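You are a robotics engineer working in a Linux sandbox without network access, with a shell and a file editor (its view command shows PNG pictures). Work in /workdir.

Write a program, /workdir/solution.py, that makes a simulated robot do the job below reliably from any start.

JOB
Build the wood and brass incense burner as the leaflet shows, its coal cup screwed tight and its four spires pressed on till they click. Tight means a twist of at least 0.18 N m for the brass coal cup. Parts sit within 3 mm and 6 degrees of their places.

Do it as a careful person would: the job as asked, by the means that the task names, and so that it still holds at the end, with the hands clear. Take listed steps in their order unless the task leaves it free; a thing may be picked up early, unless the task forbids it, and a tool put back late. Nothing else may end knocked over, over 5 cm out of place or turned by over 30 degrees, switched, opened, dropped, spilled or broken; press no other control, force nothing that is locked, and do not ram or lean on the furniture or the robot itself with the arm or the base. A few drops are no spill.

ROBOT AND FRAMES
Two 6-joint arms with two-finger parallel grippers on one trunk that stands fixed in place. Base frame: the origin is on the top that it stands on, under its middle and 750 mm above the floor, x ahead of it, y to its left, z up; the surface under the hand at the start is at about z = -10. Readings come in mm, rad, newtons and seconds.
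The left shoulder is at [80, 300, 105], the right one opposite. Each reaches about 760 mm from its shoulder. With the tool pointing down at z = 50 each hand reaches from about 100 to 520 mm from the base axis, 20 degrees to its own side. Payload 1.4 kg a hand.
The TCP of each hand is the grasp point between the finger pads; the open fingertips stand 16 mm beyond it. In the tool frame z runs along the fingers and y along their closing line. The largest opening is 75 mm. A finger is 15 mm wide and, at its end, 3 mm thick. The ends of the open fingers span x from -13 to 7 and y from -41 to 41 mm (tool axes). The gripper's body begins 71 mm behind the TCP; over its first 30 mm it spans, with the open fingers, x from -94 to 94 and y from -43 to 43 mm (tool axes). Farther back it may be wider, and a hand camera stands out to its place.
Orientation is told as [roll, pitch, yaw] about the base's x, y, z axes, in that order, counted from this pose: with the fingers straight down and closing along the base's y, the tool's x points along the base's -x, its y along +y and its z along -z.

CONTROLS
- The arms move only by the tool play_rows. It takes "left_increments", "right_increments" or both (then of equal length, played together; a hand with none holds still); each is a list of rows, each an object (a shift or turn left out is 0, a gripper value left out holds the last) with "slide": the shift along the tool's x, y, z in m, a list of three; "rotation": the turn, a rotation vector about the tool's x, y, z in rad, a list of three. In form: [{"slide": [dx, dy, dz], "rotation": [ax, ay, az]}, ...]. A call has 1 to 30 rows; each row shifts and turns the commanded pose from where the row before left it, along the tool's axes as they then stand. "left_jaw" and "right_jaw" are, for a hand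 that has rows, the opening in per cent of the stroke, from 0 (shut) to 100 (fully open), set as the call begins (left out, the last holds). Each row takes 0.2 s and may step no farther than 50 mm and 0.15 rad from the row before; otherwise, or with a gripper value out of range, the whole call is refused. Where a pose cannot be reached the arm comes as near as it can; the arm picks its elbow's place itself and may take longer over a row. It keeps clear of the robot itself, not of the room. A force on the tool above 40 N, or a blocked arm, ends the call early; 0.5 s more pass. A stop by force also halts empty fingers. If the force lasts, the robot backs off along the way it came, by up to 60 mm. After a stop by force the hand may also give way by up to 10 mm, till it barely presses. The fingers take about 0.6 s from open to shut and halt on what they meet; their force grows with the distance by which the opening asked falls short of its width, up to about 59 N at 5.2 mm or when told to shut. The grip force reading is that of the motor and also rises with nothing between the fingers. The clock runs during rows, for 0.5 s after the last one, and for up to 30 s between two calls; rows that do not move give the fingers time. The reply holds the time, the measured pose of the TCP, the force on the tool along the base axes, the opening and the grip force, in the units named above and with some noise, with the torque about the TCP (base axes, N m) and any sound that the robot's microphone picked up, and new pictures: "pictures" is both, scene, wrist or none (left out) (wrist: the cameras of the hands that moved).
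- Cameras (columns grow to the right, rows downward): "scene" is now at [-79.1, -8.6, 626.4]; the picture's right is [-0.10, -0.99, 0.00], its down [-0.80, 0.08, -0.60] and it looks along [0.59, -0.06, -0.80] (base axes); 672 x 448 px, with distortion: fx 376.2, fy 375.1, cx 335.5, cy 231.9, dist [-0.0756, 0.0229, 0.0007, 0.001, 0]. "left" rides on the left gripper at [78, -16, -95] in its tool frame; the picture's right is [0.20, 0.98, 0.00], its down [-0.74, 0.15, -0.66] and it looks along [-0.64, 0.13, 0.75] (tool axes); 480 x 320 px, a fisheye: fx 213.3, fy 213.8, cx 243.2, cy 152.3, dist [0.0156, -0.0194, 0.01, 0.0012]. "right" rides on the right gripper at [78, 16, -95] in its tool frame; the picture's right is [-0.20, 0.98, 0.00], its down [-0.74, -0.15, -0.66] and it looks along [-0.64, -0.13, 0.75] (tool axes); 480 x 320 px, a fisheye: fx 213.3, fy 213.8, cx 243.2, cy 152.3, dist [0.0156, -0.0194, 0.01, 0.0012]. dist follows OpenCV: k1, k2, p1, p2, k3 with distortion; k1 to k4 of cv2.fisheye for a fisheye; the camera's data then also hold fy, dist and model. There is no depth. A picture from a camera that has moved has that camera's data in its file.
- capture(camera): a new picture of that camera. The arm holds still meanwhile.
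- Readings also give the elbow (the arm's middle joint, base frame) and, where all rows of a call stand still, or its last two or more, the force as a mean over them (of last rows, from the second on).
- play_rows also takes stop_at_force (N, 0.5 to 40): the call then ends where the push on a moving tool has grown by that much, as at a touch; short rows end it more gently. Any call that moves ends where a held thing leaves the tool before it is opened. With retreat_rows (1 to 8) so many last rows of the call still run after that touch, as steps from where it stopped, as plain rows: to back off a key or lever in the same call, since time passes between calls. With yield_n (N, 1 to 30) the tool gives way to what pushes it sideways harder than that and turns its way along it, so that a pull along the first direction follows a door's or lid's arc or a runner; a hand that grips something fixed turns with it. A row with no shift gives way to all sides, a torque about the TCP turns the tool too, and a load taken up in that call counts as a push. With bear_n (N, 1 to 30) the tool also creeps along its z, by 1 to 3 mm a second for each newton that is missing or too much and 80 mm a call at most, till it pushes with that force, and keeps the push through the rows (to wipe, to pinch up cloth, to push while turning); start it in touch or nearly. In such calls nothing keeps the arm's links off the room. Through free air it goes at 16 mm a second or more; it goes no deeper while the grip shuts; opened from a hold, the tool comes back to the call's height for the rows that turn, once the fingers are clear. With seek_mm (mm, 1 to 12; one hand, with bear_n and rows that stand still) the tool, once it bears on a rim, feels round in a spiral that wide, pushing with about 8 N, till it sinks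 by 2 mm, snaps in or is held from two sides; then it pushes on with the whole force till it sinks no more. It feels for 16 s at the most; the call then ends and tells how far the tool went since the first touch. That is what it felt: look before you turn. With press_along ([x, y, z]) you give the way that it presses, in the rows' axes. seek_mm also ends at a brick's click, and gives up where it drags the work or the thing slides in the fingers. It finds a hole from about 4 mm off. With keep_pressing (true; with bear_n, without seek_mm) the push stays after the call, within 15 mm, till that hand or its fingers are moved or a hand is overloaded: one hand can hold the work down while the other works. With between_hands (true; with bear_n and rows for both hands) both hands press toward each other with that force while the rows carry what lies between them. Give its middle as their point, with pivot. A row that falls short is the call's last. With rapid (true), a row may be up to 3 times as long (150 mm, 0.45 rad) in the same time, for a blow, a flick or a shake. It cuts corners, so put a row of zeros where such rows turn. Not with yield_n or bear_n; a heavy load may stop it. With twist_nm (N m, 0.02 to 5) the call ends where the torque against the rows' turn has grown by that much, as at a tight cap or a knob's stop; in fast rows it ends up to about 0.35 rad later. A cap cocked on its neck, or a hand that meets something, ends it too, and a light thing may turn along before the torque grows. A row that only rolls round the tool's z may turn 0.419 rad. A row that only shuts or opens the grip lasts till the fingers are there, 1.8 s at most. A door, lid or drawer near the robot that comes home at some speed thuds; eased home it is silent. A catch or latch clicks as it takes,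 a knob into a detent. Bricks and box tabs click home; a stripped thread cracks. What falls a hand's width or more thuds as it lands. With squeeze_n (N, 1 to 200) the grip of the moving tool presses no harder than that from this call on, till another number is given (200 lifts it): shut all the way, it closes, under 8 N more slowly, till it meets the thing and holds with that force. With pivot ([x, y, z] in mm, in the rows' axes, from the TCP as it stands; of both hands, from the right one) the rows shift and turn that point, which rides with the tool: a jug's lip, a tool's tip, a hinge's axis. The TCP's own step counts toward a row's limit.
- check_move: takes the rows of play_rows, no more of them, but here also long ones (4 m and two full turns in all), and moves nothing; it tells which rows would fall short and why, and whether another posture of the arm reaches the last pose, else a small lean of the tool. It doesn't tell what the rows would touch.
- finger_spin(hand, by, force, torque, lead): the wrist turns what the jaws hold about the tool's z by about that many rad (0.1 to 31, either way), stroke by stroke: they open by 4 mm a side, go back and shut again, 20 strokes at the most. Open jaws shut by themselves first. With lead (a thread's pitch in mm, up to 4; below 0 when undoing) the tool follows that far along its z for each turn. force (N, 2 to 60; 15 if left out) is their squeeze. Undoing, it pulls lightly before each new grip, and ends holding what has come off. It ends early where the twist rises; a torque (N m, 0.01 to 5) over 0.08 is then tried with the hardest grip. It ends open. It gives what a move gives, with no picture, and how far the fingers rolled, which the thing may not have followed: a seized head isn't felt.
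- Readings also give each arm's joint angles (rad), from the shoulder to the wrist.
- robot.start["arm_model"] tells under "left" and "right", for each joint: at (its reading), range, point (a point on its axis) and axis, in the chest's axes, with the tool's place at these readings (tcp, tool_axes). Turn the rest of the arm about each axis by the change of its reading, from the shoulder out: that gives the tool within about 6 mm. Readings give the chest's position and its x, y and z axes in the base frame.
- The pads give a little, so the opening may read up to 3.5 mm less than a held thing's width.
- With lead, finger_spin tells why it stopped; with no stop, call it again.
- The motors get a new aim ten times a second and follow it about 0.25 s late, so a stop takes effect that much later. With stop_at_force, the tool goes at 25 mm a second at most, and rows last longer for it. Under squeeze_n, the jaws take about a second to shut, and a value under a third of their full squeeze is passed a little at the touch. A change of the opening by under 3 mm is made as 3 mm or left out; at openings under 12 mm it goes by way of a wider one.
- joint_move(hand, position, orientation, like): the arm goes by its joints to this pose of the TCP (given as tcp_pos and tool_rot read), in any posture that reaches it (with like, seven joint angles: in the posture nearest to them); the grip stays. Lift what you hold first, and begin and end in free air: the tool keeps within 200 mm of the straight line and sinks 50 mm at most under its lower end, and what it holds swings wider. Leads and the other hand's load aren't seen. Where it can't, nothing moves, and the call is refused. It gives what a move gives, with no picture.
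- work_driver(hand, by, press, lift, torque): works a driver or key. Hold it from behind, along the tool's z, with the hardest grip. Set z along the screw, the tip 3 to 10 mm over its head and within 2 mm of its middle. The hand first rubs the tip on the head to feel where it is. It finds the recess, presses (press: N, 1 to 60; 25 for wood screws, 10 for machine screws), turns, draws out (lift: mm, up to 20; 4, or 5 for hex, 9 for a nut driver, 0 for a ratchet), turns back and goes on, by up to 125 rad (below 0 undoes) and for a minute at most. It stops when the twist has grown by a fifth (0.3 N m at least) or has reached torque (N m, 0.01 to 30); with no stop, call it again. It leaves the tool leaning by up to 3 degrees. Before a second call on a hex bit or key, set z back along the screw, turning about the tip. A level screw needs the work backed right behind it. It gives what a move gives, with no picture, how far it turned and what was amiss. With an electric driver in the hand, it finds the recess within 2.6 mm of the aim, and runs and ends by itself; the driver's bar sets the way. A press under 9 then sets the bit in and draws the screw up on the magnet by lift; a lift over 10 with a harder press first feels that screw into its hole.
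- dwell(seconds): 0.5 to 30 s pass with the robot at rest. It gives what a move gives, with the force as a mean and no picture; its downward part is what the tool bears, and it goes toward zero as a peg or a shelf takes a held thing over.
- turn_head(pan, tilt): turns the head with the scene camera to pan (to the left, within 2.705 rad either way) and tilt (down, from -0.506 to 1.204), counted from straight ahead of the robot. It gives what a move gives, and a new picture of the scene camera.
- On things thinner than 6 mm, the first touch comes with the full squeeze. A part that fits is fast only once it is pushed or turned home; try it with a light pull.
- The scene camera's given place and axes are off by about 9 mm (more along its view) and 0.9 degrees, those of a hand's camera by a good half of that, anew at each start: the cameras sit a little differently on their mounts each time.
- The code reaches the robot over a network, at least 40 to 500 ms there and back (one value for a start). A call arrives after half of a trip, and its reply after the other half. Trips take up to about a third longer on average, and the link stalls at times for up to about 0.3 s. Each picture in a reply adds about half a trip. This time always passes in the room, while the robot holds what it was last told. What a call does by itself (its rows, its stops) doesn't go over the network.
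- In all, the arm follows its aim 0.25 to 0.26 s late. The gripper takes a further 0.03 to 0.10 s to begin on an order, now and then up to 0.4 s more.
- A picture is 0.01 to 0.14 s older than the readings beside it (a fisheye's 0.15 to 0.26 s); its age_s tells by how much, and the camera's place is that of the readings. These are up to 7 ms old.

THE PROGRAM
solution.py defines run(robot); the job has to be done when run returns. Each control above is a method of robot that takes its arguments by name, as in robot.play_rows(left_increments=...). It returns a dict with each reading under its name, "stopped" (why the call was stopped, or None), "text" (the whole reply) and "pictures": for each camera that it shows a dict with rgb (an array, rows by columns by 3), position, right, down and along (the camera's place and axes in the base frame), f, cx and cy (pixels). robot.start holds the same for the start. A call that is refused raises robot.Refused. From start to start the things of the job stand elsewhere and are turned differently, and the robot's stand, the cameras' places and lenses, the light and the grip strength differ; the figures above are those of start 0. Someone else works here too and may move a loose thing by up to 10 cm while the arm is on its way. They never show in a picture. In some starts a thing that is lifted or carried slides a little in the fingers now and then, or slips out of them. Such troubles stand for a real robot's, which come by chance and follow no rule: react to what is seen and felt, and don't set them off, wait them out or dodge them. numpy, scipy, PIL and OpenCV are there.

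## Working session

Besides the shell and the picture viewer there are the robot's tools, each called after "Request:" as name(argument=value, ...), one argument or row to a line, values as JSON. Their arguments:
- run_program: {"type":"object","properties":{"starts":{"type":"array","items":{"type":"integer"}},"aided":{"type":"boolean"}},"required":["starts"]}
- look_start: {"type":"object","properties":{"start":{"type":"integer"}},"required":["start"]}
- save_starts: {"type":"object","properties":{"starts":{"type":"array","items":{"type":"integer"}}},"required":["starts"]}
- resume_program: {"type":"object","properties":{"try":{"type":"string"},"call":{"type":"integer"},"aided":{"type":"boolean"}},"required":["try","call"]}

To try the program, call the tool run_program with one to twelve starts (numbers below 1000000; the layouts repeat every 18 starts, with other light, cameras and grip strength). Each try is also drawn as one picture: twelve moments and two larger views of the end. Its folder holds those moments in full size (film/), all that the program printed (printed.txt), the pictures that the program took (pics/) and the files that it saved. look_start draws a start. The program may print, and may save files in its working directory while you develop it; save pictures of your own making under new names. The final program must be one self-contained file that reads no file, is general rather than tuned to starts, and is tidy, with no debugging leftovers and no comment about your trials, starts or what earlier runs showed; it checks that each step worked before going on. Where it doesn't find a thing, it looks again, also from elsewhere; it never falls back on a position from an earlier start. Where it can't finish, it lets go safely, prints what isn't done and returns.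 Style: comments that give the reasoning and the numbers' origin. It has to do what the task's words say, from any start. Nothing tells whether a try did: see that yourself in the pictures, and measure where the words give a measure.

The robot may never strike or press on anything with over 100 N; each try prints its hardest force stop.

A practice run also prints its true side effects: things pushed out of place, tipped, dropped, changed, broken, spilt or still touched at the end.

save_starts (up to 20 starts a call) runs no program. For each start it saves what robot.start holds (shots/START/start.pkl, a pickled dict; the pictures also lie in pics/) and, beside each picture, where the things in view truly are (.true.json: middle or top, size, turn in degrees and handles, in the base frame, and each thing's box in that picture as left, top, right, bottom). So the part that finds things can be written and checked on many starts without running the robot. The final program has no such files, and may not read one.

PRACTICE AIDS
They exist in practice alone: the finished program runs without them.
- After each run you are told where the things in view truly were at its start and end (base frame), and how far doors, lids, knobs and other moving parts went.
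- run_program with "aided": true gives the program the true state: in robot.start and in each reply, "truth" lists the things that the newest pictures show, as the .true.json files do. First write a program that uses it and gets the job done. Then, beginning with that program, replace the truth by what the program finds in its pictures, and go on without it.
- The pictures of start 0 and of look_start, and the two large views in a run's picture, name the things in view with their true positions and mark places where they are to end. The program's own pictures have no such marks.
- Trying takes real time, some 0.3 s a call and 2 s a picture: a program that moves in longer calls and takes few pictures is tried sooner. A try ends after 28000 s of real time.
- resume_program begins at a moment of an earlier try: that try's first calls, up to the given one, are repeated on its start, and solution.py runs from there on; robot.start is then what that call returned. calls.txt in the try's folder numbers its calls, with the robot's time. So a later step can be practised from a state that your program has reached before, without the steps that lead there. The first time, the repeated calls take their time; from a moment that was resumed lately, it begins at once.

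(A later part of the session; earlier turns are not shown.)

```bash
cd /workdir && cat src/a_* src/b_* src/c_*
```

```text
import collections
import contextlib
import functools
import itertools

import cv2
import numpy as np
from scipy import ndimage
from scipy.spatial import ConvexHull
from scipy.spatial.transform import Rotation

# --------------------------------------------------------------------------------------
# Poses are 4 x 4 matrices in mm, alone or in stacks. A small motion is six numbers:
# a shift and a rotation vector.
# --------------------------------------------------------------------------------------

UP = np.array([0.0, 0.0, 1.0])
DOWN = np.diag([-1.0, 1.0, -1.0])  # the tool's axes at roll = pitch = yaw = 0
DEG = np.pi / 180
X, Y, Z = range(3)


def turn(axis, angle):
    """The rotation matrices about X, Y or Z."""
    result = np.tile(np.eye(3), np.shape(angle) + (1, 1))
    i, j = (axis + 1) % 3, (axis + 2) % 3
    result[..., i, i] = result[..., j, j] = np.cos(angle)
    result[..., j, i], result[..., i, j] = np.sin(angle), -np.sin(angle)
    return result


def rot(vector):
    return cv2.Rodrigues(np.array(vector, float))[0]


def rotvec(matrix):
    return Rotation.from_matrix(matrix).as_rotvec()


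def norm(v):
    return np.sqrt(np.square(v).sum(-1))


def unit(v):
    return np.asarray(v, float) / np.maximum(norm(v), 1e-9)[..., None]


def wrap(angle, period=2 * np.pi):
    return (angle + period / 2) % period - period / 2


def swing(a, b):
    """The shortest turn that takes the direction a to b, as a rotation vector."""
    axis = np.cross(a, b)
    return unit(axis) * np.arctan2(norm(axis), np.dot(a, b))


def pose(place=(0, 0, 0), axes=np.eye(3)):
    stack = np.broadcast_shapes(np.shape(place)[:-1], np.shape(axes)[:-2])
    result = np.tile(np.eye(4), stack + (1, 1))
    result[..., :3, :3], result[..., :3, 3] = axes, place
    return result


def inverse(frame):
    return np.linalg.inv(frame)


def apply(frame, points):
    points = np.asarray(points, float)
    if points.ndim == 1:
        return frame[..., :3, :3] @ points + frame[..., :3, 3]
    return points @ np.swapaxes(frame[..., :3, :3], -1, -2) + frame[..., None, :3, 3]


def shifted(frame, shift):
    return pose(frame[..., :3, 3] + shift, frame[..., :3, :3])


def spun(frame, angle):
    """The pose turned about its own z."""
    return frame @ pose(axes=turn(Z, angle))


def about(point, axes):
    """The motion that turns by a rotation matrix about a point."""
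    return pose(point - axes @ point, axes)


def nudged(frame, motion):
    """The pose after a small motion along its own axes."""
    return frame @ pose(motion[:3], rot(motion[3:]))


def motion(start, end):
    """The small motion that nudges one pose into another."""
    step = inverse(start) @ end
    return np.r_[step[:3, 3], rotvec(step[:3, :3])]


def adjoint(frame):
    """The matrix that restates a small motion of a pose about the origin of its parent."""
    axes = frame[:3, :3]
    return np.block([[axes, np.cross(frame[:3, 3], axes.T).T], [0 * axes, axes]])


def bearing(vector):
    return np.arctan2(vector[..., 1], vector[..., 0])


def lean(frame):
    """The angle between a pose's z and that of its parent."""
    return np.arccos(np.clip(frame[..., 2, 2], -1, 1))


def between(a, b, share):
    axes = a[:3, :3] @ rot(share * motion(a, b)[3:])
    return pose(a[:3, 3] + share * (b[:3, 3] - a[:3, 3]), axes)


# --------------------------------------------------------------------------------------
# Shapes. Every part is made of round or square bodies, each given by its profile.
# --------------------------------------------------------------------------------------

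TABLE, WOOD, BRASS, RED, BEECH, FINGER, HOLE, PAINT, ROOM = range(9)
# Usual colours of these materials as shares of the lit table's red, green and blue.
COLOURS = np.array([[0.85, 0.85, 0.85], [0.42, 0.25, 0.21], [0.62, 0.47, 0.14],
                    [0.60, 0.15, 0.17], [0.85, 0.68, 0.48], [0.22, 0.24, 0.28],
                    [0.10, 0.06, 0.05], [0.65, 0.47, 0.18], [0.12, 0.12, 0.12]])
DARK = 0.25  # even in the hand's shadow the table is brighter than this
NEAR = 90  # mm; what is farther from the middle of an arm's link is no obstacle to it
CORNERS = np.array([[1.0, 1.0], [-1.0, 1.0], [-1.0, -1.0], [1.0, -1.0]])


def spaced(length, step):
    """Shares of a line's length, about a step apart and clear of its ends."""
    count = max(1, int(round(length / step)))
    return (np.arange(count) + 0.5) / count


class Body:
    """A closed profile of (half width, height), anticlockwise, swept round or square."""

    def __init__(self, material, profile, square=False, at=(0, 0, 0)):
        self.material, self.square, self.at = material, square, np.array(at, float)
        corners = np.array(profile, float)
        runs = np.roll(corners, -1, 0) - corners
        real = np.maximum(corners[:, 0], corners[:, 0] + runs[:, 0]) > 0  # not on the axis
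        self.start, self.run = corners[real], runs[real]
        self.normal = unit(self.run[:, ::-1] * [1, -1])
        self.step = 3.0 if square else min(2.0, max(0.8, corners[:, 0].max() / 6))
        self.middle = self.at + UP * (corners[:, 1].min() + corners[:, 1].max()) / 2
        self.extent = np.hypot(corners[:, 0].max() * (1.42 if square else 1),
                               np.ptp(corners[:, 1]) / 2) + 0.1
        self.flank = np.array([[*(a + s * d), *d, *n] for a, d, n
                               in zip(self.start, self.run, self.normal) if abs(n[0]) > 0.05
                               for s in spaced(norm(d), self.step)])
        self.creases = np.array(list(self._creases()))
        # Distances from the profile, in half millimetres and out to NEAR, are kept as a table.
        cells = np.round(2 * (corners + [0, NEAR])).astype(np.int32)
        inside = cv2.fillPoly(np.zeros(cells.max(0)[::-1] + 2 * NEAR, np.uint8), [cells], 1)
        self.field = (ndimage.distance_transform_edt(1 - inside)
                      - ndimage.distance_transform_edt(inside)).astype(np.float32) / 2

    def _creases(self):
        """Rows of a point on a sharp edge, its direction, and the two faces' normals."""
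        for (r, z), n, m in zip(self.start, self.normal, np.roll(self.normal, 1, 0)):
            if r == 0:
                continue
            faces = [[0, 1, 0], [n[0], 0, n[1]], [m[0], 0, m[1]]]
            if self.square:
                for side, s in itertools.product(range(4), spaced(2 * r, self.step)):
                    yield np.array([[r, r * (2 * s - 1), z]] + faces) @ turn(Z, side * np.pi / 2)
            else:
                for s in spaced(2 * np.pi * r, self.step):
                    yield np.array([[r, 0, z]] + faces) @ turn(Z, 2 * np.pi * s)
        for side, (r, z, dr, dz, nr, nz) in itertools.product(range(4 * self.square), self.flank):
            yield np.array([[r, r, z], unit([dr, dr, dz]), [nr, 0, nz],
                            [0, nr, nz]]) @ turn(Z, side * np.pi / 2)

    def edges(self, eye):
        """Points and directions of the outline seen from the eye, and of plain creases."""
        eye = eye - self.at
        point, along, one, two = self.creases.transpose(1, 0, 2)
        sees_one, sees_two = ((eye - point) * one).sum(1) > 0, ((eye - point) * two).sum(1) > 0
        keep = (sees_one != sees_two) | (sees_one & ((one * two).sum(1) < 0.5))
        point, along = [point[keep]], [along[keep]]
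        if not self.square:
            r, z, dr, dz, nr, nz = self.flank.T
            cosine = (r - nz * (eye[2] - z) / nr) / max(np.hypot(*eye[:2]), 1e-6)
            keep = abs(cosine) < 1
            for side in (1, -1):
                a = np.arctan2(eye[1], eye[0]) + side * np.arccos(np.clip(cosine, -1, 1))
                point.append(np.c_[r * np.cos(a), r * np.sin(a), z][keep])
                along.append(unit(np.c_[dr * np.cos(a), dr * np.sin(a), dz])[keep])
        return np.vstack(point) + self.at, np.vstack(along)

    def width(self, x, y):
        return np.maximum(abs(x), abs(y)) if self.square else np.hypot(x, y)

    def distance(self, points):
        x, y, z = np.moveaxis(points - self.at, -1, 0)
        rows, columns = self.field.shape
        return self.field[np.clip(2 * (z + NEAR) + 0.5, 0, rows - 1).astype(int),
                          np.minimum(2 * self.width(x, y) + 0.5, columns - 1).astype(int)]

    def trace(self, eye, rays):
        """How far each ray from the eye goes before it meets this body."""
        depth = np.full(len(rays), np.inf)
        near = norm(np.cross(rays, self.middle - eye)) < self.extent
        if not near.any():
            return depth
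        (ex, ey, ez), (x, y, z) = eye - self.at, rays[near].T[:, :, None]
        nr, nz = self.normal.T
        rest = (self.normal * self.start).sum(1) - nz * ez
        with np.errstate(all='ignore'):
            if self.square:
                t = np.array([(rest - nr * e) / (nr * d + nz * z)
                              for e, d in ((ex, x), (-ex, -x), (ey, y), (-ey, -y))])
            else:
                a = nr ** 2 * (x * x + y * y) - (nz * z) ** 2
                b = nr ** 2 * (ex * x + ey * y) + rest * nz * z
                root = np.sqrt(np.maximum(b * b - a * (nr ** 2 * (ex * ex + ey * ey) - rest ** 2), 0))
                t = np.array([(-b - root) / a, (-b + root) / a])
            dr = self.width(ex + t * x, ey + t * y) - self.start[:, 0]
            dz = ez + t * z - self.start[:, 1]
            share = (dr * self.run[:, 0] + dz * self.run[:, 1]) / norm(self.run) ** 2
            met = (abs(dr * nr + dz * nz) < 0.01) & (share >= 0) & (share <= 1) & (t > 0)
        depth[near] = np.where(met, t, np.inf).min((0, 2))
        return depth


class Shape:
    """Bodies, and marks (closed polygons such as painted panels) on their faces."""

    def __init__(self, bodies, marks=()):
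        self.bodies = bodies
        rows = [[*(a + s * (b - a)), *unit(b - a), outside, inside]
                for polygon, inside, outside in marks
                for a, b in zip(polygon, np.roll(polygon, -1, 0)) for s in spaced(norm(b - a), 3)]
        self.marks = np.array(rows).reshape(-1, 8)


def ring(radius, x, y, z, count=16):
    a = 2 * np.pi * np.arange(count) / count
    return np.c_[x + radius * np.cos(a), y + radius * np.sin(a), np.full(count, z)]


def panels(half, low, high):
    """The painted panels on four sloping sides; low and high are (half width, height)."""
    polygon = np.array([[low[0], -half, low[1]], [low[0], half, low[1]],
                        [high[0], half, high[1]], [high[0], -half, high[1]]])
    return [(polygon @ turn(Z, side * np.pi / 2), PAINT, WOOD) for side in range(4)]


class Block:
    """A convex body between two cross-sections."""

    def __init__(self, material, first, second, capped):
        self.material = material
        self.planes = np.unique(ConvexHull(np.vstack([first, second])).equations.round(6), axis=0)
        lines = list(zip(first, second)) + list(zip(first, np.roll(first, 1, 0))) * capped
        self.lines = np.array([[a + s * (b - a), unit(b - a)] for a, b in lines
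                               for s in spaced(norm(b - a), 1.5)])

    def edges(self, eye):
        normals, offsets = self.planes[:, :3], self.planes[:, 3]
        on = abs(self.lines[:, 0] @ normals.T + offsets) < 0.01
        facing = normals @ eye + offsets > 0
        outline = self.lines[(on & facing).any(1) & (on & ~facing).any(1)]
        return outline[:, 0], outline[:, 1]

    def distance(self, points):
        return (points @ self.planes[:, :3].T + self.planes[:, 3]).max(-1)

    def trace(self, eye, rays):
        slope = rays @ self.planes[:, :3].T + 1e-12
        t = -(self.planes[:, :3] @ eye + self.planes[:, 3]) / slope
        enter, leave = np.where(slope < 0, t, 0).max(1), np.where(slope > 0, t, np.inf).min(1)
        return np.where(enter < leave, enter, np.inf)


# A finger's cross-sections from the tip back, fitted to the hand cameras' pictures:
# z, rear x, front x, and the inner and outer y counted from the pad.
FINGER_SECTIONS = [(16, -5.6, 5.3, 0.15, 2.75), (3.9, -16.6, 5.3, 0.15, 5.0),
                   (-11, -30.5, 5.3, 1.0, 7.65), (-42, -58.5, 5.6, 2.9, 20.4),
                   (-66, -80, 6, 3, 26)]


@functools.lru_cache(None)
def fingers(opening, pieces=4):
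    blocks = []
    for side in (1, -1):
        cuts = [np.array([[x, side * (opening / 2 + y), z] for x, y in
                          ((rear, inner), (front, inner), (front, outer), (rear, outer))])
                for z, rear, front, inner, outer in FINGER_SECTIONS]
        blocks += [Block(FINGER, cuts[i], cuts[i + 1], i == 0) for i in range(pieces)]
    return Shape(blocks)


class Balls:
    """Balls that stand in for an arm where it hides things."""

    material = FINGER

    def __init__(self, middles, radii):
        self.middles, self.radii = middles, radii

    def trace(self, eye, rays):
        ahead = rays @ (self.middles - eye).T
        inside = self.radii ** 2 + ahead ** 2 - norm(self.middles - eye) ** 2
        return np.where((inside > 0) & (ahead > 0), ahead, np.inf).min(1)


# --------------------------------------------------------------------------------------
# The parts. Their profiles were fitted to close pictures, to about 0.3 mm. A part's origin
# is the middle of its lower end, and its z points up when it is in its place.
# --------------------------------------------------------------------------------------

FOOT_TOP, ROD_TOP = 53.4, 150.6
TENON, SHAFT = 11.0, 64.0  # a pillar's ends, and its length between them (the spindle's too)
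HEAD_FLOOR, HEAD_RIM, PIN = 22.0, 47.9, 8.5
CUP_RIM, DOME_LIP = 54.0, 4.0
WALL_SLOPE = np.arctan2(60 - 46.1, HEAD_RIM - HEAD_FLOOR)  # of the head's outer faces
SPINS = np.arange(0, 360, 15) * DEG


def mirrored(half, length):
    return half + [(r, length - z) for r, z in half[::-1]]


def grip(point, depth, tilt, axes=np.eye(3)):
    """The tool with a point at some depth between its pads, and its camera side tilted down."""
    return pose(point, axes @ turn(Y, -tilt * DEG) @ DOWN) @ pose([1, 0, -depth])


class Kind:
    """A kind of thing.

    width: between the pads when it is held; hold: the height on it that the pads take;
    depth: how far beyond the TCP that is; tilts: the tool's, in degrees, the best first;
    travel: how far it sinks from where it first meets its peg or hole to its seat."""

    def __init__(self, name, bodies, marks=(), width=0, hold=0, depth=0, tilts=(), travel=0,
                 weight=0.3):
        self.name, self.shape, self.body = name, Shape(bodies, marks), bodies[0]
        self.width, self.hold, self.depth, self.travel = width, hold, depth, travel
        self.weight = weight
        self.radius, self.height = self.body.start.max(0)
        self.reversal = pose(UP * self.height, DOWN)  # turns it end for end
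        self.spins = SPINS[::6] if self.body.square else SPINS
        self.grips = [(grip(UP * hold, depth, tilt), abs(tilt - tilts[0]) / 40) for tilt in tilts]
        # A few points on its edges, about a centimetre apart, stand for it when it is carried.
        points = np.vstack([body.creases[:, 0] + body.at for body in bodies])
        cells = points // min(self.radius, 15)
        self.skin = points[np.unique(cells, axis=0, return_index=True)[1]]


FOOT = Kind('foot',
            [Body(WOOD, [(0, 0), (62, 0), (62, 10.9), (57.4, 10.9), (43.7, 40), (46, 41),
                         (46, FOOT_TOP), (0, FOOT_TOP)], square=True),
             Body(BRASS, [(0, FOOT_TOP), (2.8, FOOT_TOP), (2.8, ROD_TOP - 1.5), (1.6, ROD_TOP),
                          (0, ROD_TOP)])],
            [(ring(4.6, *corner * 30, FOOT_TOP), HOLE, WOOD) for corner in CORNERS]
            + panels(35, (55.3, 17.3), (47.6, 33.6)))
HOLDER = Kind('pillar holder', [Body(BEECH, [(0, 0), (50, 0), (50, 20), (0, 20)], square=True)])
TIN = Kind('tin of polish', [Body(BRASS, [(0, 0), (43.5, 0), (43.5, 28), (0, 28)])])
SPINDLE = Kind('spindle',
               [Body(RED, mirrored([(0, 0), (12.7, 0), (12.7, 7.7), (7.9, 14), (11.4, 23),
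                                    (12.2, 29)], SHAFT))],
               [(ring(4, 0, 0, SHAFT), HOLE, RED)],
               width=26, hold=60, depth=5, tilts=(30, 20, 10, 40, 50, 60), travel=ROD_TOP - FOOT_TOP)
PILLAR = Kind('pillar',
              [Body(WOOD, mirrored([(0, 0), (3.1, 0), (4.3, 1.5), (4.3, TENON), (8.7, TENON),
                                    (8.7, 18.5), (8.2, 24.2), (6.4, 27.2), (8.1, 40)],
                                   SHAFT + 2 * TENON))],
              width=18, hold=70, depth=5, tilts=(32, 22, 10, 42, 52, 62), travel=TENON)
HEAD = Kind('head',
            [Body(WOOD, [(0, 0), (46.1, 0), (46.1, 21.7), (60, HEAD_RIM), (45.3, HEAD_RIM),
                         (36.1, HEAD_FLOOR), (0, HEAD_FLOOR)], square=True)]
            + [Body(BRASS, [(0, 0), (2.2, 0), (2.2, PIN - 1), (1.3, PIN), (0, PIN)],
                    at=(*corner * 53, HEAD_RIM)) for corner in CORNERS],
            [(ring(3.7, 0, 0, HEAD_FLOOR), HOLE, WOOD)] + panels(35.4, (48.5, 25), (57.7, 42.2)),
            width=13.5, weight=1.8, travel=ROD_TOP - FOOT_TOP - SHAFT)
CUP = Kind('coal cup',
           [Body(BRASS, [(0, 0), (15.2, 0), (15.2, 15.6), (23.8, 25.4), (27.4, 37.6),
                         (27.6, CUP_RIM), (25, CUP_RIM), (24.5, 38), (15, 23), (0, 23)])],
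           width=55, weight=1.5, hold=46, depth=6, tilts=(28, 18, 5, 38, 48, 58),
           travel=HEAD.travel - HEAD_FLOOR)
SPIRE = Kind('spire',
             [Body(BRASS, [(0, 0), (7.3, 0), (7.3, 2.7), (6.5, 5), (7.3, 7.5), (7.2, 16.7),
                           (4.6, 23.2), (1, 33), (0, 33)])],
             [(ring(3.2, 0, 0, 0)[::-1], HOLE, BRASS)],
             width=14.5, hold=13, depth=10, tilts=(32, 20, 5, 42), travel=PIN)
DOME = Kind('dome',
            [Body(BRASS, [(0, 0), (24, 0), (24, DOME_LIP), (28, DOME_LIP), (27.3, 9), (22.8, 18),
                          (17.4, 23.7), (8.3, 30), (7, 34), (7, 45.4), (0, 50.3)])],
            width=14, hold=41, depth=10, tilts=(35, 25, 10, 45, 55), travel=DOME_LIP)
# The head is wider than the hand opens, so it is taken by a wall. It would swing till the
# wall's outer face lay flat on a pad, so the tool leans by that slope from the outset.
HEAD.grips = [(grip([0, -49.5, 39.5], 7, tilt, turn(X, WALL_SLOPE) @ turn(Z, side)),
               abs(tilt - 15) / 40) for tilt in (-10, 2, 15, 28, 40) for side in (0, np.pi)]


LEAFLET = Kind('leaflet', [Body(TABLE, [(0, 0), (96, 0), (0, 265)], square=True)])
LEAFLET.shape = Shape([Block(TABLE, *[np.array([[x, -97, 0], [x, 97, 0], [x, 97, 265], [x, 0, 265]], float) for x in (-210, 210)], True)])
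```

```bash
cd /workdir && cat src/d_* src/e_*
```

```text
# --------------------------------------------------------------------------------------
# Vision: the edges that the shapes should show are matched with those in a picture.
# --------------------------------------------------------------------------------------

class View:
    """A picture with its lens, in colours relative to the lit table."""

    def __init__(self, picture):
        self.focal = np.array([picture['f'], picture.get('fy', picture['f'])])
        self.centre = np.array([picture['cx'], picture['cy']])
        self.fisheye = picture.get('model') == 'fisheye'
        self.dist = np.array(picture.get('dist', np.zeros(5)), float)
        axes = np.array([picture['right'], picture['down'], picture['along']]).T
        self.given = pose(picture['position'], rot(rotvec(axes)))
        rgb = picture['rgb'].astype(np.float32)
        self.size = np.array(rgb.shape[1::-1])
        # The pale table is the largest bright area below the horizon, so it serves as white.
        grid = np.mgrid[:self.size[0]:6, :self.size[1]:6].reshape(2, -1).T
        fall = self.rays(grid) @ self.given[2, :3]
        low = rgb[tuple(grid[fall <= max(-0.2, np.percentile(fall, 20))].T[::-1])]
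        self.white = np.median(low[low.sum(1) >= 0.7 * np.percentile(low.sum(1), 95)], 0)
        self.colour = cv2.GaussianBlur(rgb / np.maximum(self.white, 1), (0, 0), 0.7)

    def pixels(self, points):
        """Where points, given in the camera's axes, appear."""
        x, y, z = np.moveaxis(points, -1, 0)
        k = self.dist
        if self.fisheye:
            r = np.maximum(np.hypot(x, y), 1e-9)
            a = np.arctan2(r, z)
            scale = a * np.polyval([*k[3::-1], 1], a * a) / r
            return np.stack([x * scale, y * scale], -1) * self.focal + self.centre
        z = np.maximum(z, 0.5 * np.hypot(x, y))  # the polynomial fails far outside the picture
        x, y = x / z, y / z
        r2 = x * x + y * y
        scale = np.polyval([k[4], k[1], k[0], 1], r2)
        return np.stack([x * scale + 2 * k[2] * x * y + k[3] * (r2 + 2 * x * x),
                         y * scale + 2 * k[3] * x * y + k[2] * (r2 + 2 * y * y)],
                        -1) * self.focal + self.centre

    def rays(self, pixels):
        """Unit directions, in the camera's axes, of an array of pixels."""
        flat = (np.asarray(pixels, float) - self.centre) / self.focal
        if not self.fisheye and len(flat):
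            flat = cv2.undistortPoints(flat.reshape(-1, 1, 2), np.eye(3), self.dist)[:, 0]
            return unit(np.c_[flat, np.ones(len(flat))])
        a = bent = np.maximum(norm(flat), 1e-9)
        for _ in range(4):
            a = bent / np.polyval([*self.dist[3::-1], 1], np.minimum(a * a, 2.5))
        return np.c_[flat * (np.sin(a) / bent)[:, None], np.cos(a)]

    def shows(self, pixels, border=3):
        inside = ((pixels > border) & (pixels < self.size - 1 - border)).all(-1)
        if self.fisheye:  # its picture is a disc as wide as the frame
            inside &= norm(pixels - self.centre) < self.size[0] / 2 - 8 - border
        return inside

    def sample(self, pixels):
        where = np.moveaxis(pixels, -1, 0)[::-1]
        return np.stack([ndimage.map_coordinates(self.colour[..., c], where, order=1, mode='nearest')
                         for c in range(3)], -1)


def trace(scene, rays):
    """Depth, material and number of the first thing on each ray.

    A scene is a list of (shape, pose in the camera's frame)."""
    depth = np.full(len(rays), np.inf)
    material, owner = np.full(len(rays), TABLE), np.full(len(rays), -1)
    for number, (shape, frame) in enumerate(scene):
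        eye, local = inverse(frame)[:3, 3], rays @ frame[:3, :3]
        for body in shape.bodies:
            reach = body.trace(eye, local)
            first = reach < depth
            depth[first], material[first], owner[first] = reach[first], body.material, number
    return depth, material, owner


class Outline:
    """The visible edges of the first thing of a scene, with the colour step expected at each."""

    def __init__(self, view, scene):
        self.view = view
        shape, frame = scene[0]
        found = [body.edges(inverse(frame)[:3, 3]) for body in shape.bodies]
        self.points = np.vstack([shape.marks[:, :3]] + [f[0] for f in found])
        self.along = np.vstack([shape.marks[:, 3:6]] + [f[1] for f in found])
        pixel, across = self.project(frame)
        # Blur makes edge points less than two pixels apart say the same.
        cells = np.c_[pixel // 2, np.round(across), norm(apply(frame, self.points)) // 8]
        chosen = np.unique(cells, axis=0, return_index=True)[1]
        chosen = chosen[view.shows(pixel[chosen])]
        # Rays just beside an edge tell whether it is hidden and what lies on its two sides.
        # Those further out tell whether another edge is so near that blur would merge them.
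        beside = pixel[chosen] + np.array([-0.3, 0.3, -2.0, 2.0])[:, None, None] * across[chosen]
        depth, material, owner = (a.reshape(4, len(chosen)) for a
                                  in trace(scene, view.rays(beside.reshape(-1, 2))))
        keep = ((depth[:2].max(0) > norm(apply(frame, self.points[chosen])) - 1)
                & (owner[:2] == 0).any(0) & (material[:2] == material[2:]).all(0))
        marked = chosen < len(shape.marks)
        material[:2, marked] = shape.marks[chosen[marked], 6:].T
        self.points, self.along = self.points[chosen[keep]], self.along[chosen[keep]]
        sides, own = material[:2, keep], owner[:2, keep] == 0
        self.outward = 1.0 * own[0] - own[1]
        # Other edges show only by their shading, which also decides if wood is the darker side.
        self.wooden = (sides == WOOD).any(0)
        self.plain = (sides[0] != sides[1]) & ~(self.wooden & np.isin(sides, (FINGER, RED)).any(0))
        # Behind an edge with nothing known there lies the pale table or the dark room.
        self.open = 1.0 * (sides[1] == TABLE) - (sides[0] == TABLE)
        steps = np.diff(COLOURS[[sides, np.where(sides == TABLE, ROOM, sides)]], axis=1)[:, 0]
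        # Brass mirrors light and dark, so only its hue counts.
        self.steps = unit(steps - steps.mean(2, keepdims=True) * (sides == BRASS).any(0)[:, None])

    def project(self, frame):
        pixel = self.view.pixels(apply(frame, self.points))
        along = unit(self.view.pixels(apply(frame, self.points + 0.05 * self.along)) - pixel)
        return pixel, along[:, ::-1] * [1, -1]

    def flow(self, frame):
        """How the edge points' pixels change with a small motion of the thing: n x 2 x 6."""
        pixels = [self.view.pixels(apply(nudged(frame, step), self.points))
                  for step in 1e-4 * np.eye(7, 6)]
        return np.stack(pixels[:6] - pixels[6], -1) / 1e-4

    def slide(self, frame, spread):
        """The shift in the picture that fits best, given its covariance."""
        pixel, across = self.project(frame)
        reach = int(min(3.5 * np.sqrt(spread.diagonal().max()), 60)) + 1
        smooth = np.pad(cv2.GaussianBlur(self.view.colour, (0, 0), 1.2),
                        [(reach + 4, reach + 4)] * 2 + [(0, 0)], 'edge')
        dx, dy = (cv2.Sobel(smooth, -1, *d) / 8 for d in ((1, 0), (0, 1)))
        dark = smooth[..., 1] < DARK
        chosen = np.flatnonzero(self.plain)
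        shifts = np.mgrid[-reach:reach + 1, -reach:reach + 1].T
        score = np.zeros(shifts.shape[:2])
        for i in chosen[::1 + len(chosen) // 120]:
            here, behind = (np.s_[v:v + 2 * reach + 1, u:u + 2 * reach + 1] for u, v in
                            np.round([pixel[i], pixel[i] + 3 * self.open[i] * across[i]]).astype(int) + 4)
            step = np.where(dark[behind][..., None], self.steps[1][i], self.steps[0][i])
            gx, gy = (dx[here] * step).sum(2), (dy[here] * step).sum(2)
            size = np.maximum(gx * across[i, 0] + gy * across[i, 1]
                              - abs(gx * across[i, 1] - gy * across[i, 0]), 0)
            score += size / (size + 0.04)
        score *= 1 - ((shifts @ inverse(spread)) * shifts).sum(2) / 50
        return shifts.reshape(-1, 2)[score.argmax()]

    def match(self, frame, reach):
        """Find each edge in the picture within reach pixels of where the pose puts it."""
        pixel, self.across = self.project(frame)
        offsets = np.arange(-reach - 3, reach + 3.1, 0.5)
        colours = self.view.sample(pixel[:, None] + offsets[:, None] * self.across[:, None])
        slope = (colours[:, 7:-3] - colours[:, 3:-7]) / 2
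        dark = np.where(self.open[:, None] > 0, colours[:, 10:, 1], colours[:, :-10, 1]) < DARK
        step = np.where(dark[..., None], self.steps[1][:, None], self.steps[0][:, None])
        plain = self.plain[:, None] & ~(dark & (self.wooden & (self.open != 0))[:, None])
        size = np.where(plain, (slope * step).sum(2), norm(slope))
        size = np.maximum(size - 0.008, 0)  # grain gives slopes of about this much a pixel
        before, here, after = size[:, :-2], size[:, 1:-1], size[:, 2:]
        offsets = offsets[6:-6]
        peaks = here / (here + 0.05) * ((here >= before) & (here > after))
        best = (np.arange(len(pixel)), (peaks * np.exp(-0.5 * (offsets / reach) ** 2)).argmax(1))
        bend = np.minimum(before[best] - 2 * here[best] + after[best], -1e-6)
        offset = offsets[best[1]] + np.clip(0.25 * (before[best] - after[best]) / bend, -0.3, 0.3)
        self.found = pixel + offset[:, None] * self.across
        self.strength, self.trust = peaks[best], np.where(plain[:, 1:-1][best], 1, 0.5)

    def misses(self, frame):
        """How far the matched edges lie from where a pose puts them, in pixels."""
        return ((self.view.pixels(apply(frame, self.points)) - self.found) * self.across).sum(1)

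    def quality(self, frame):
        """The share of the edges, above all the plain ones, that lie where they belong."""
        self.match(frame, 2)
        met = (abs(self.misses(frame)) < 1) & (self.strength > 0.25 * self.trust)
        return float(np.average(met, weights=self.trust ** 2))


class Fit:
    """The pose in which the first thing of a scene has its edges on those of the picture.

    The spread is the covariance of its pose, as a small motion: first before, then after."""

    def __init__(self, view, scene, spread):
        shape, start = scene[0]
        self.start, self.prior = start, spread
        self.frame, self.spread, self.quality = start, spread, 0.0
        self.outline = Outline(view, scene)
        if not self.visible():
            return
        flow = self.outline.flow(start)
        doubt = np.sqrt(np.einsum('npi,ij,npj->n', flow, spread, flow).mean())  # in pixels
        if doubt > 1.5 and self.outline.plain.mean() > 0.25:
            mean = flow.mean(0)
            wander = mean @ spread @ mean.T + np.eye(2)
            shift = self.outline.slide(start, wander)
            self.frame = nudged(start, spread @ mean.T @ inverse(wander) @ shift)
        for reach in (6, 4, 3, 2, 2)[0 if doubt > 4 else 2:]:
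            self.outline = Outline(view, [(shape, self.frame)] + scene[1:])
            if not self.visible():
                return
            self.outline.match(self.frame, reach)
            self.settle(reach / 4)
        self.quality = self.outline.quality(self.frame)

    def visible(self):
        return np.where(self.outline.plain, 1, 0.25).sum() >= 12

    def shift(self):
        return motion(self.start, self.frame)

    def surprise(self):
        """The square of how many standard deviations the fit lies from where it began."""
        return self.shift() @ inverse(self.prior) @ self.shift()

    def evidence(self, spread):
        """The log likelihood of the edges found, but for a constant, had this been the spread."""
        pull = inverse(self.spread) @ self.shift()
        known = inverse(self.spread) - inverse(self.prior) + inverse(spread)
        return (pull @ inverse(known) @ pull - np.linalg.slogdet(known @ spread)[1]) / 2

    def settle(self, tolerance):
        """Least squares that let stray edges go. A seventh unknown is how much blur and
        glare swell the whole outline (0.2 px); an edge point counts as good to 0.45 px."""
        outline = self.outline
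        slopes = np.c_[np.einsum('np,npi->ni', outline.across, outline.flow(self.frame)),
                       outline.outward]
        weights = outline.trust * (outline.strength / 0.45) ** 2
        prior, swell = np.eye(7) / 0.2 ** 2, 0.0
        prior[:6, :6] = inverse(self.prior)
        for _ in range(4):
            misses = outline.misses(self.frame) + swell * outline.outward
            weighted = slopes.T * weights / (1 + (misses / tolerance) ** 2) ** 2
            after = inverse(weighted @ slopes + prior)
            step = -after @ (weighted @ misses + prior @ np.r_[self.shift(), swell])
            self.frame, swell = nudged(self.frame, step[:6]), swell + step[6]
        self.spread = after[:6, :6]


# --------------------------------------------------------------------------------------
# The arms: their kinematics, and the calls that move them.
# --------------------------------------------------------------------------------------

# From robot.start["arm_model"]: each joint's axis, its angle at zero, and the next link.
JOINTS = [(Z, 0, (20, 0, 0)), (Y, 0, (0, 0, 264)), (Y, -np.pi / 2, (245, 0, 60)),
          (Y, -np.pi / 2, (0, 0, -74)), (X, 0, (0, 0, 0)), (Z, 0, (-44, 0, -166.3))]
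# The joints' ranges. The elbow is straight at 0.24, where the arm would lose its way.
LOWEST = np.array([-2.58, -1.535, 0.42, -1.535, -1.535, -2.059])
HIGHEST = np.array([2.58, 2.059, 3.054, 1.535, 1.535, 2.059])
# N mm for each radian that a joint is held off its command, as pressing on the table shows.
STIFFNESS = np.array([78, 78, 78, 10, 10, 10]) * 1e3
ROW_UNITS = np.repeat([1000, 1], 3)


def room(postures):
    """How far postures are from the nearest end of a joint."""
    return np.minimum(postures - LOWEST, HIGHEST - postures).min(-1)


class Mishap(Exception):
    """A step did not go as it should, and has to be taken up anew."""


class Arm:
    """One arm in the terms of its motors' readings."""

    def __init__(self, link, name, side):
        self.link, self.name, self.side = link, name, side
        self.base = np.array([60.0, 300.0 * side, 105.0])
        self.hear(link.reply)
        self.command = self.read  # rows add up on the commanded pose, which no reading tells
        self.adrift = True  # so it is only roughly known at first, and after a stop

    def hear(self, reply):
        axes = Rotation.from_euler('xyz', reply[self.name + '_tool_rot']).as_matrix() @ DOWN
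        self.read = pose(reply[self.name + '_tcp_pos'], axes)
        self.load = np.r_[reply[self.name + '_wrist_force'],
                          1e3 * np.array(reply[self.name + '_wrist_torque'])]
        self.opening = reply[self.name + '_grip_width']

    def chain(self, angles):
        """The poses of the six links, each at its joint, and of the tool."""
        angles = np.asarray(angles, float)
        place, axes, frames = self.base, np.eye(3), []
        for number, (axis, zero, link) in enumerate(JOINTS):
            axes = axes @ turn(axis, angles[..., number] + zero)
            frames.append(pose(place, axes))
            place = place + axes @ np.array(link, float)
        return frames + [pose(place, axes @ DOWN)]

    def solve(self, tool):
        """The joint angles, elbow up. Out of reach, the elbow comes out straight."""
        axes = tool[..., :3, :3] @ DOWN
        wrist = tool[..., :3, 3] - axes @ np.array(JOINTS[5][2]) - self.base
        first = bearing(wrist)
        rest = turn(Z, -first) @ axes
        pitch = np.arctan2(rest[..., 0, 2], rest[..., 2, 2])
        out = norm(wrist[..., :2]) - JOINTS[0][2][0] - JOINTS[3][2][2] * np.sin(pitch)
        high = wrist[..., 2] - JOINTS[3][2][2] * np.cos(pitch)
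        upper, fore = norm(JOINTS[1][2]), norm(JOINTS[2][2])
        bend = np.arccos(np.clip((out ** 2 + high ** 2 - upper ** 2 - fore ** 2)
                                 / (2 * upper * fore), -1, 1))
        shoulder = np.arctan2(out, high) - np.arctan2(fore * np.sin(bend),
                                                      upper + fore * np.cos(bend))
        elbow = bend + np.arcsin(JOINTS[2][2][2] / fore)
        return np.stack([first, shoulder, elbow, pitch + np.pi - shoulder - elbow,
                         -np.arcsin(np.clip(rest[..., 1, 2], -1, 1)),
                         np.arctan2(rest[..., 1, 0], rest[..., 1, 1])], -1)

    def jacobian(self, angles):
        """The tool's shift and turn along the base axes (rows) for each joint (columns)."""
        *links, tool = self.chain(angles)
        axes = np.array([link[:3, joint[0]] for link, joint in zip(links, JOINTS)])
        return np.c_[np.cross(axes, tool[:3, 3] - np.array(links)[:, :3, 3]), axes].T

    def lag(self):
        return self.solve(self.command) - self.solve(self.read)

    def give(self, point=(0, 0, 0), angles=None):
        """The joints' lag (rows) for each force and torque that a point of the tool exerts."""
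        angles = self.solve(self.read) if angles is None else angles
        shift = adjoint(pose(-self.chain(angles)[-1][:3, :3] @ point))
        return (shift @ self.jacobian(angles) / STIFFNESS).T

    def recall(self):
        """After a call that ended early, the load tells where the command has been left."""
        self.command = self.chain(self.solve(self.read) - self.give() @ self.load)[-1]
        self.adrift = True

    def anchor(self):
        """In free air, a joint_move to the commanded pose makes sure of it again. That control
        falls short near the joints' ends."""
        if room(self.solve(self.command)) > 0.15:
            angles = Rotation.from_matrix(self.command[:3, :3] @ DOWN).as_euler('xyz')
            with contextlib.suppress(self.link.robot.Refused):
                self.link.call('joint_move', hand=self.name, position=self.command[:3, 3].tolist(),
                               orientation=angles.tolist(),
                               like=self.link.reply[self.name + '_joint angles'])
                self.adrift = False

    def play(self, poses=(), opening=None, still=0, **options):
        """Command these poses, one a row. Returns why the arm stopped short, or None."""
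        poses = [*poses] + [self.command, *poses][-1:] * still
        if opening is not None:
            options[self.name + '_jaw'] = float(np.clip(opening / 0.75, 0, 100))
        for first in range(0, len(poses), 30):
            rows = options[self.name + '_increments'] = []
            for aim in poses[first:first + 30]:
                # The robot takes four decimals; the next row makes up for the rounding.
                step = (motion(self.command, aim) / ROW_UNITS).round(4)
                rows.append({'slide': step[:3].tolist(), 'rotation': step[3:].tolist()})
                self.command = nudged(self.command, step * ROW_UNITS)
            reply = self.link.call('play_rows', **options)
            trouble = reply['stopped'] or next(
                (reply[key] for key in reply if 'out of reach' in key), None)
            if trouble:
                self.recall()
                if 'now the measured one' in trouble:
                    self.command, self.adrift = self.read, False
                return str(trouble)
        return None

    def move(self, poses=(), **options):
        trouble = self.play(poses, **options)
        if trouble:
            raise Mishap(f'the {self.name} arm stopped: {trouble}')

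    def line(self, end, step=25, angle=0.1):
        """Poses along a straight way from the commanded pose, at most a step apart."""
        way = motion(self.command, end)
        count = int(max(norm(way[:3]) / step, norm(way[3:]) / angle)) + 1
        return [between(self.command, end, (i + 1) / count) for i in range(count)]

    def sweep(self, postures, step=40, angle=0.13):
        """Poses through joint postures, easing off at each so that the soft arm does not swing."""
        poses, start = [], self.solve(self.command)
        for end in postures:
            for count in itertools.count(1):
                shares = (1 - np.cos(np.linspace(0, np.pi, count + 1))) / 2
                way = self.chain(start + shares[:, None] * (end - start))[-1]
                steps = inverse(way[:-1]) @ way[1:]
                if norm(steps[:, :3, 3]).max() < step and norm(rotvec(steps[:, :3, :3])).max() < angle:
                    break
            poses, start = poses + list(way[1:]), end
        return poses
```

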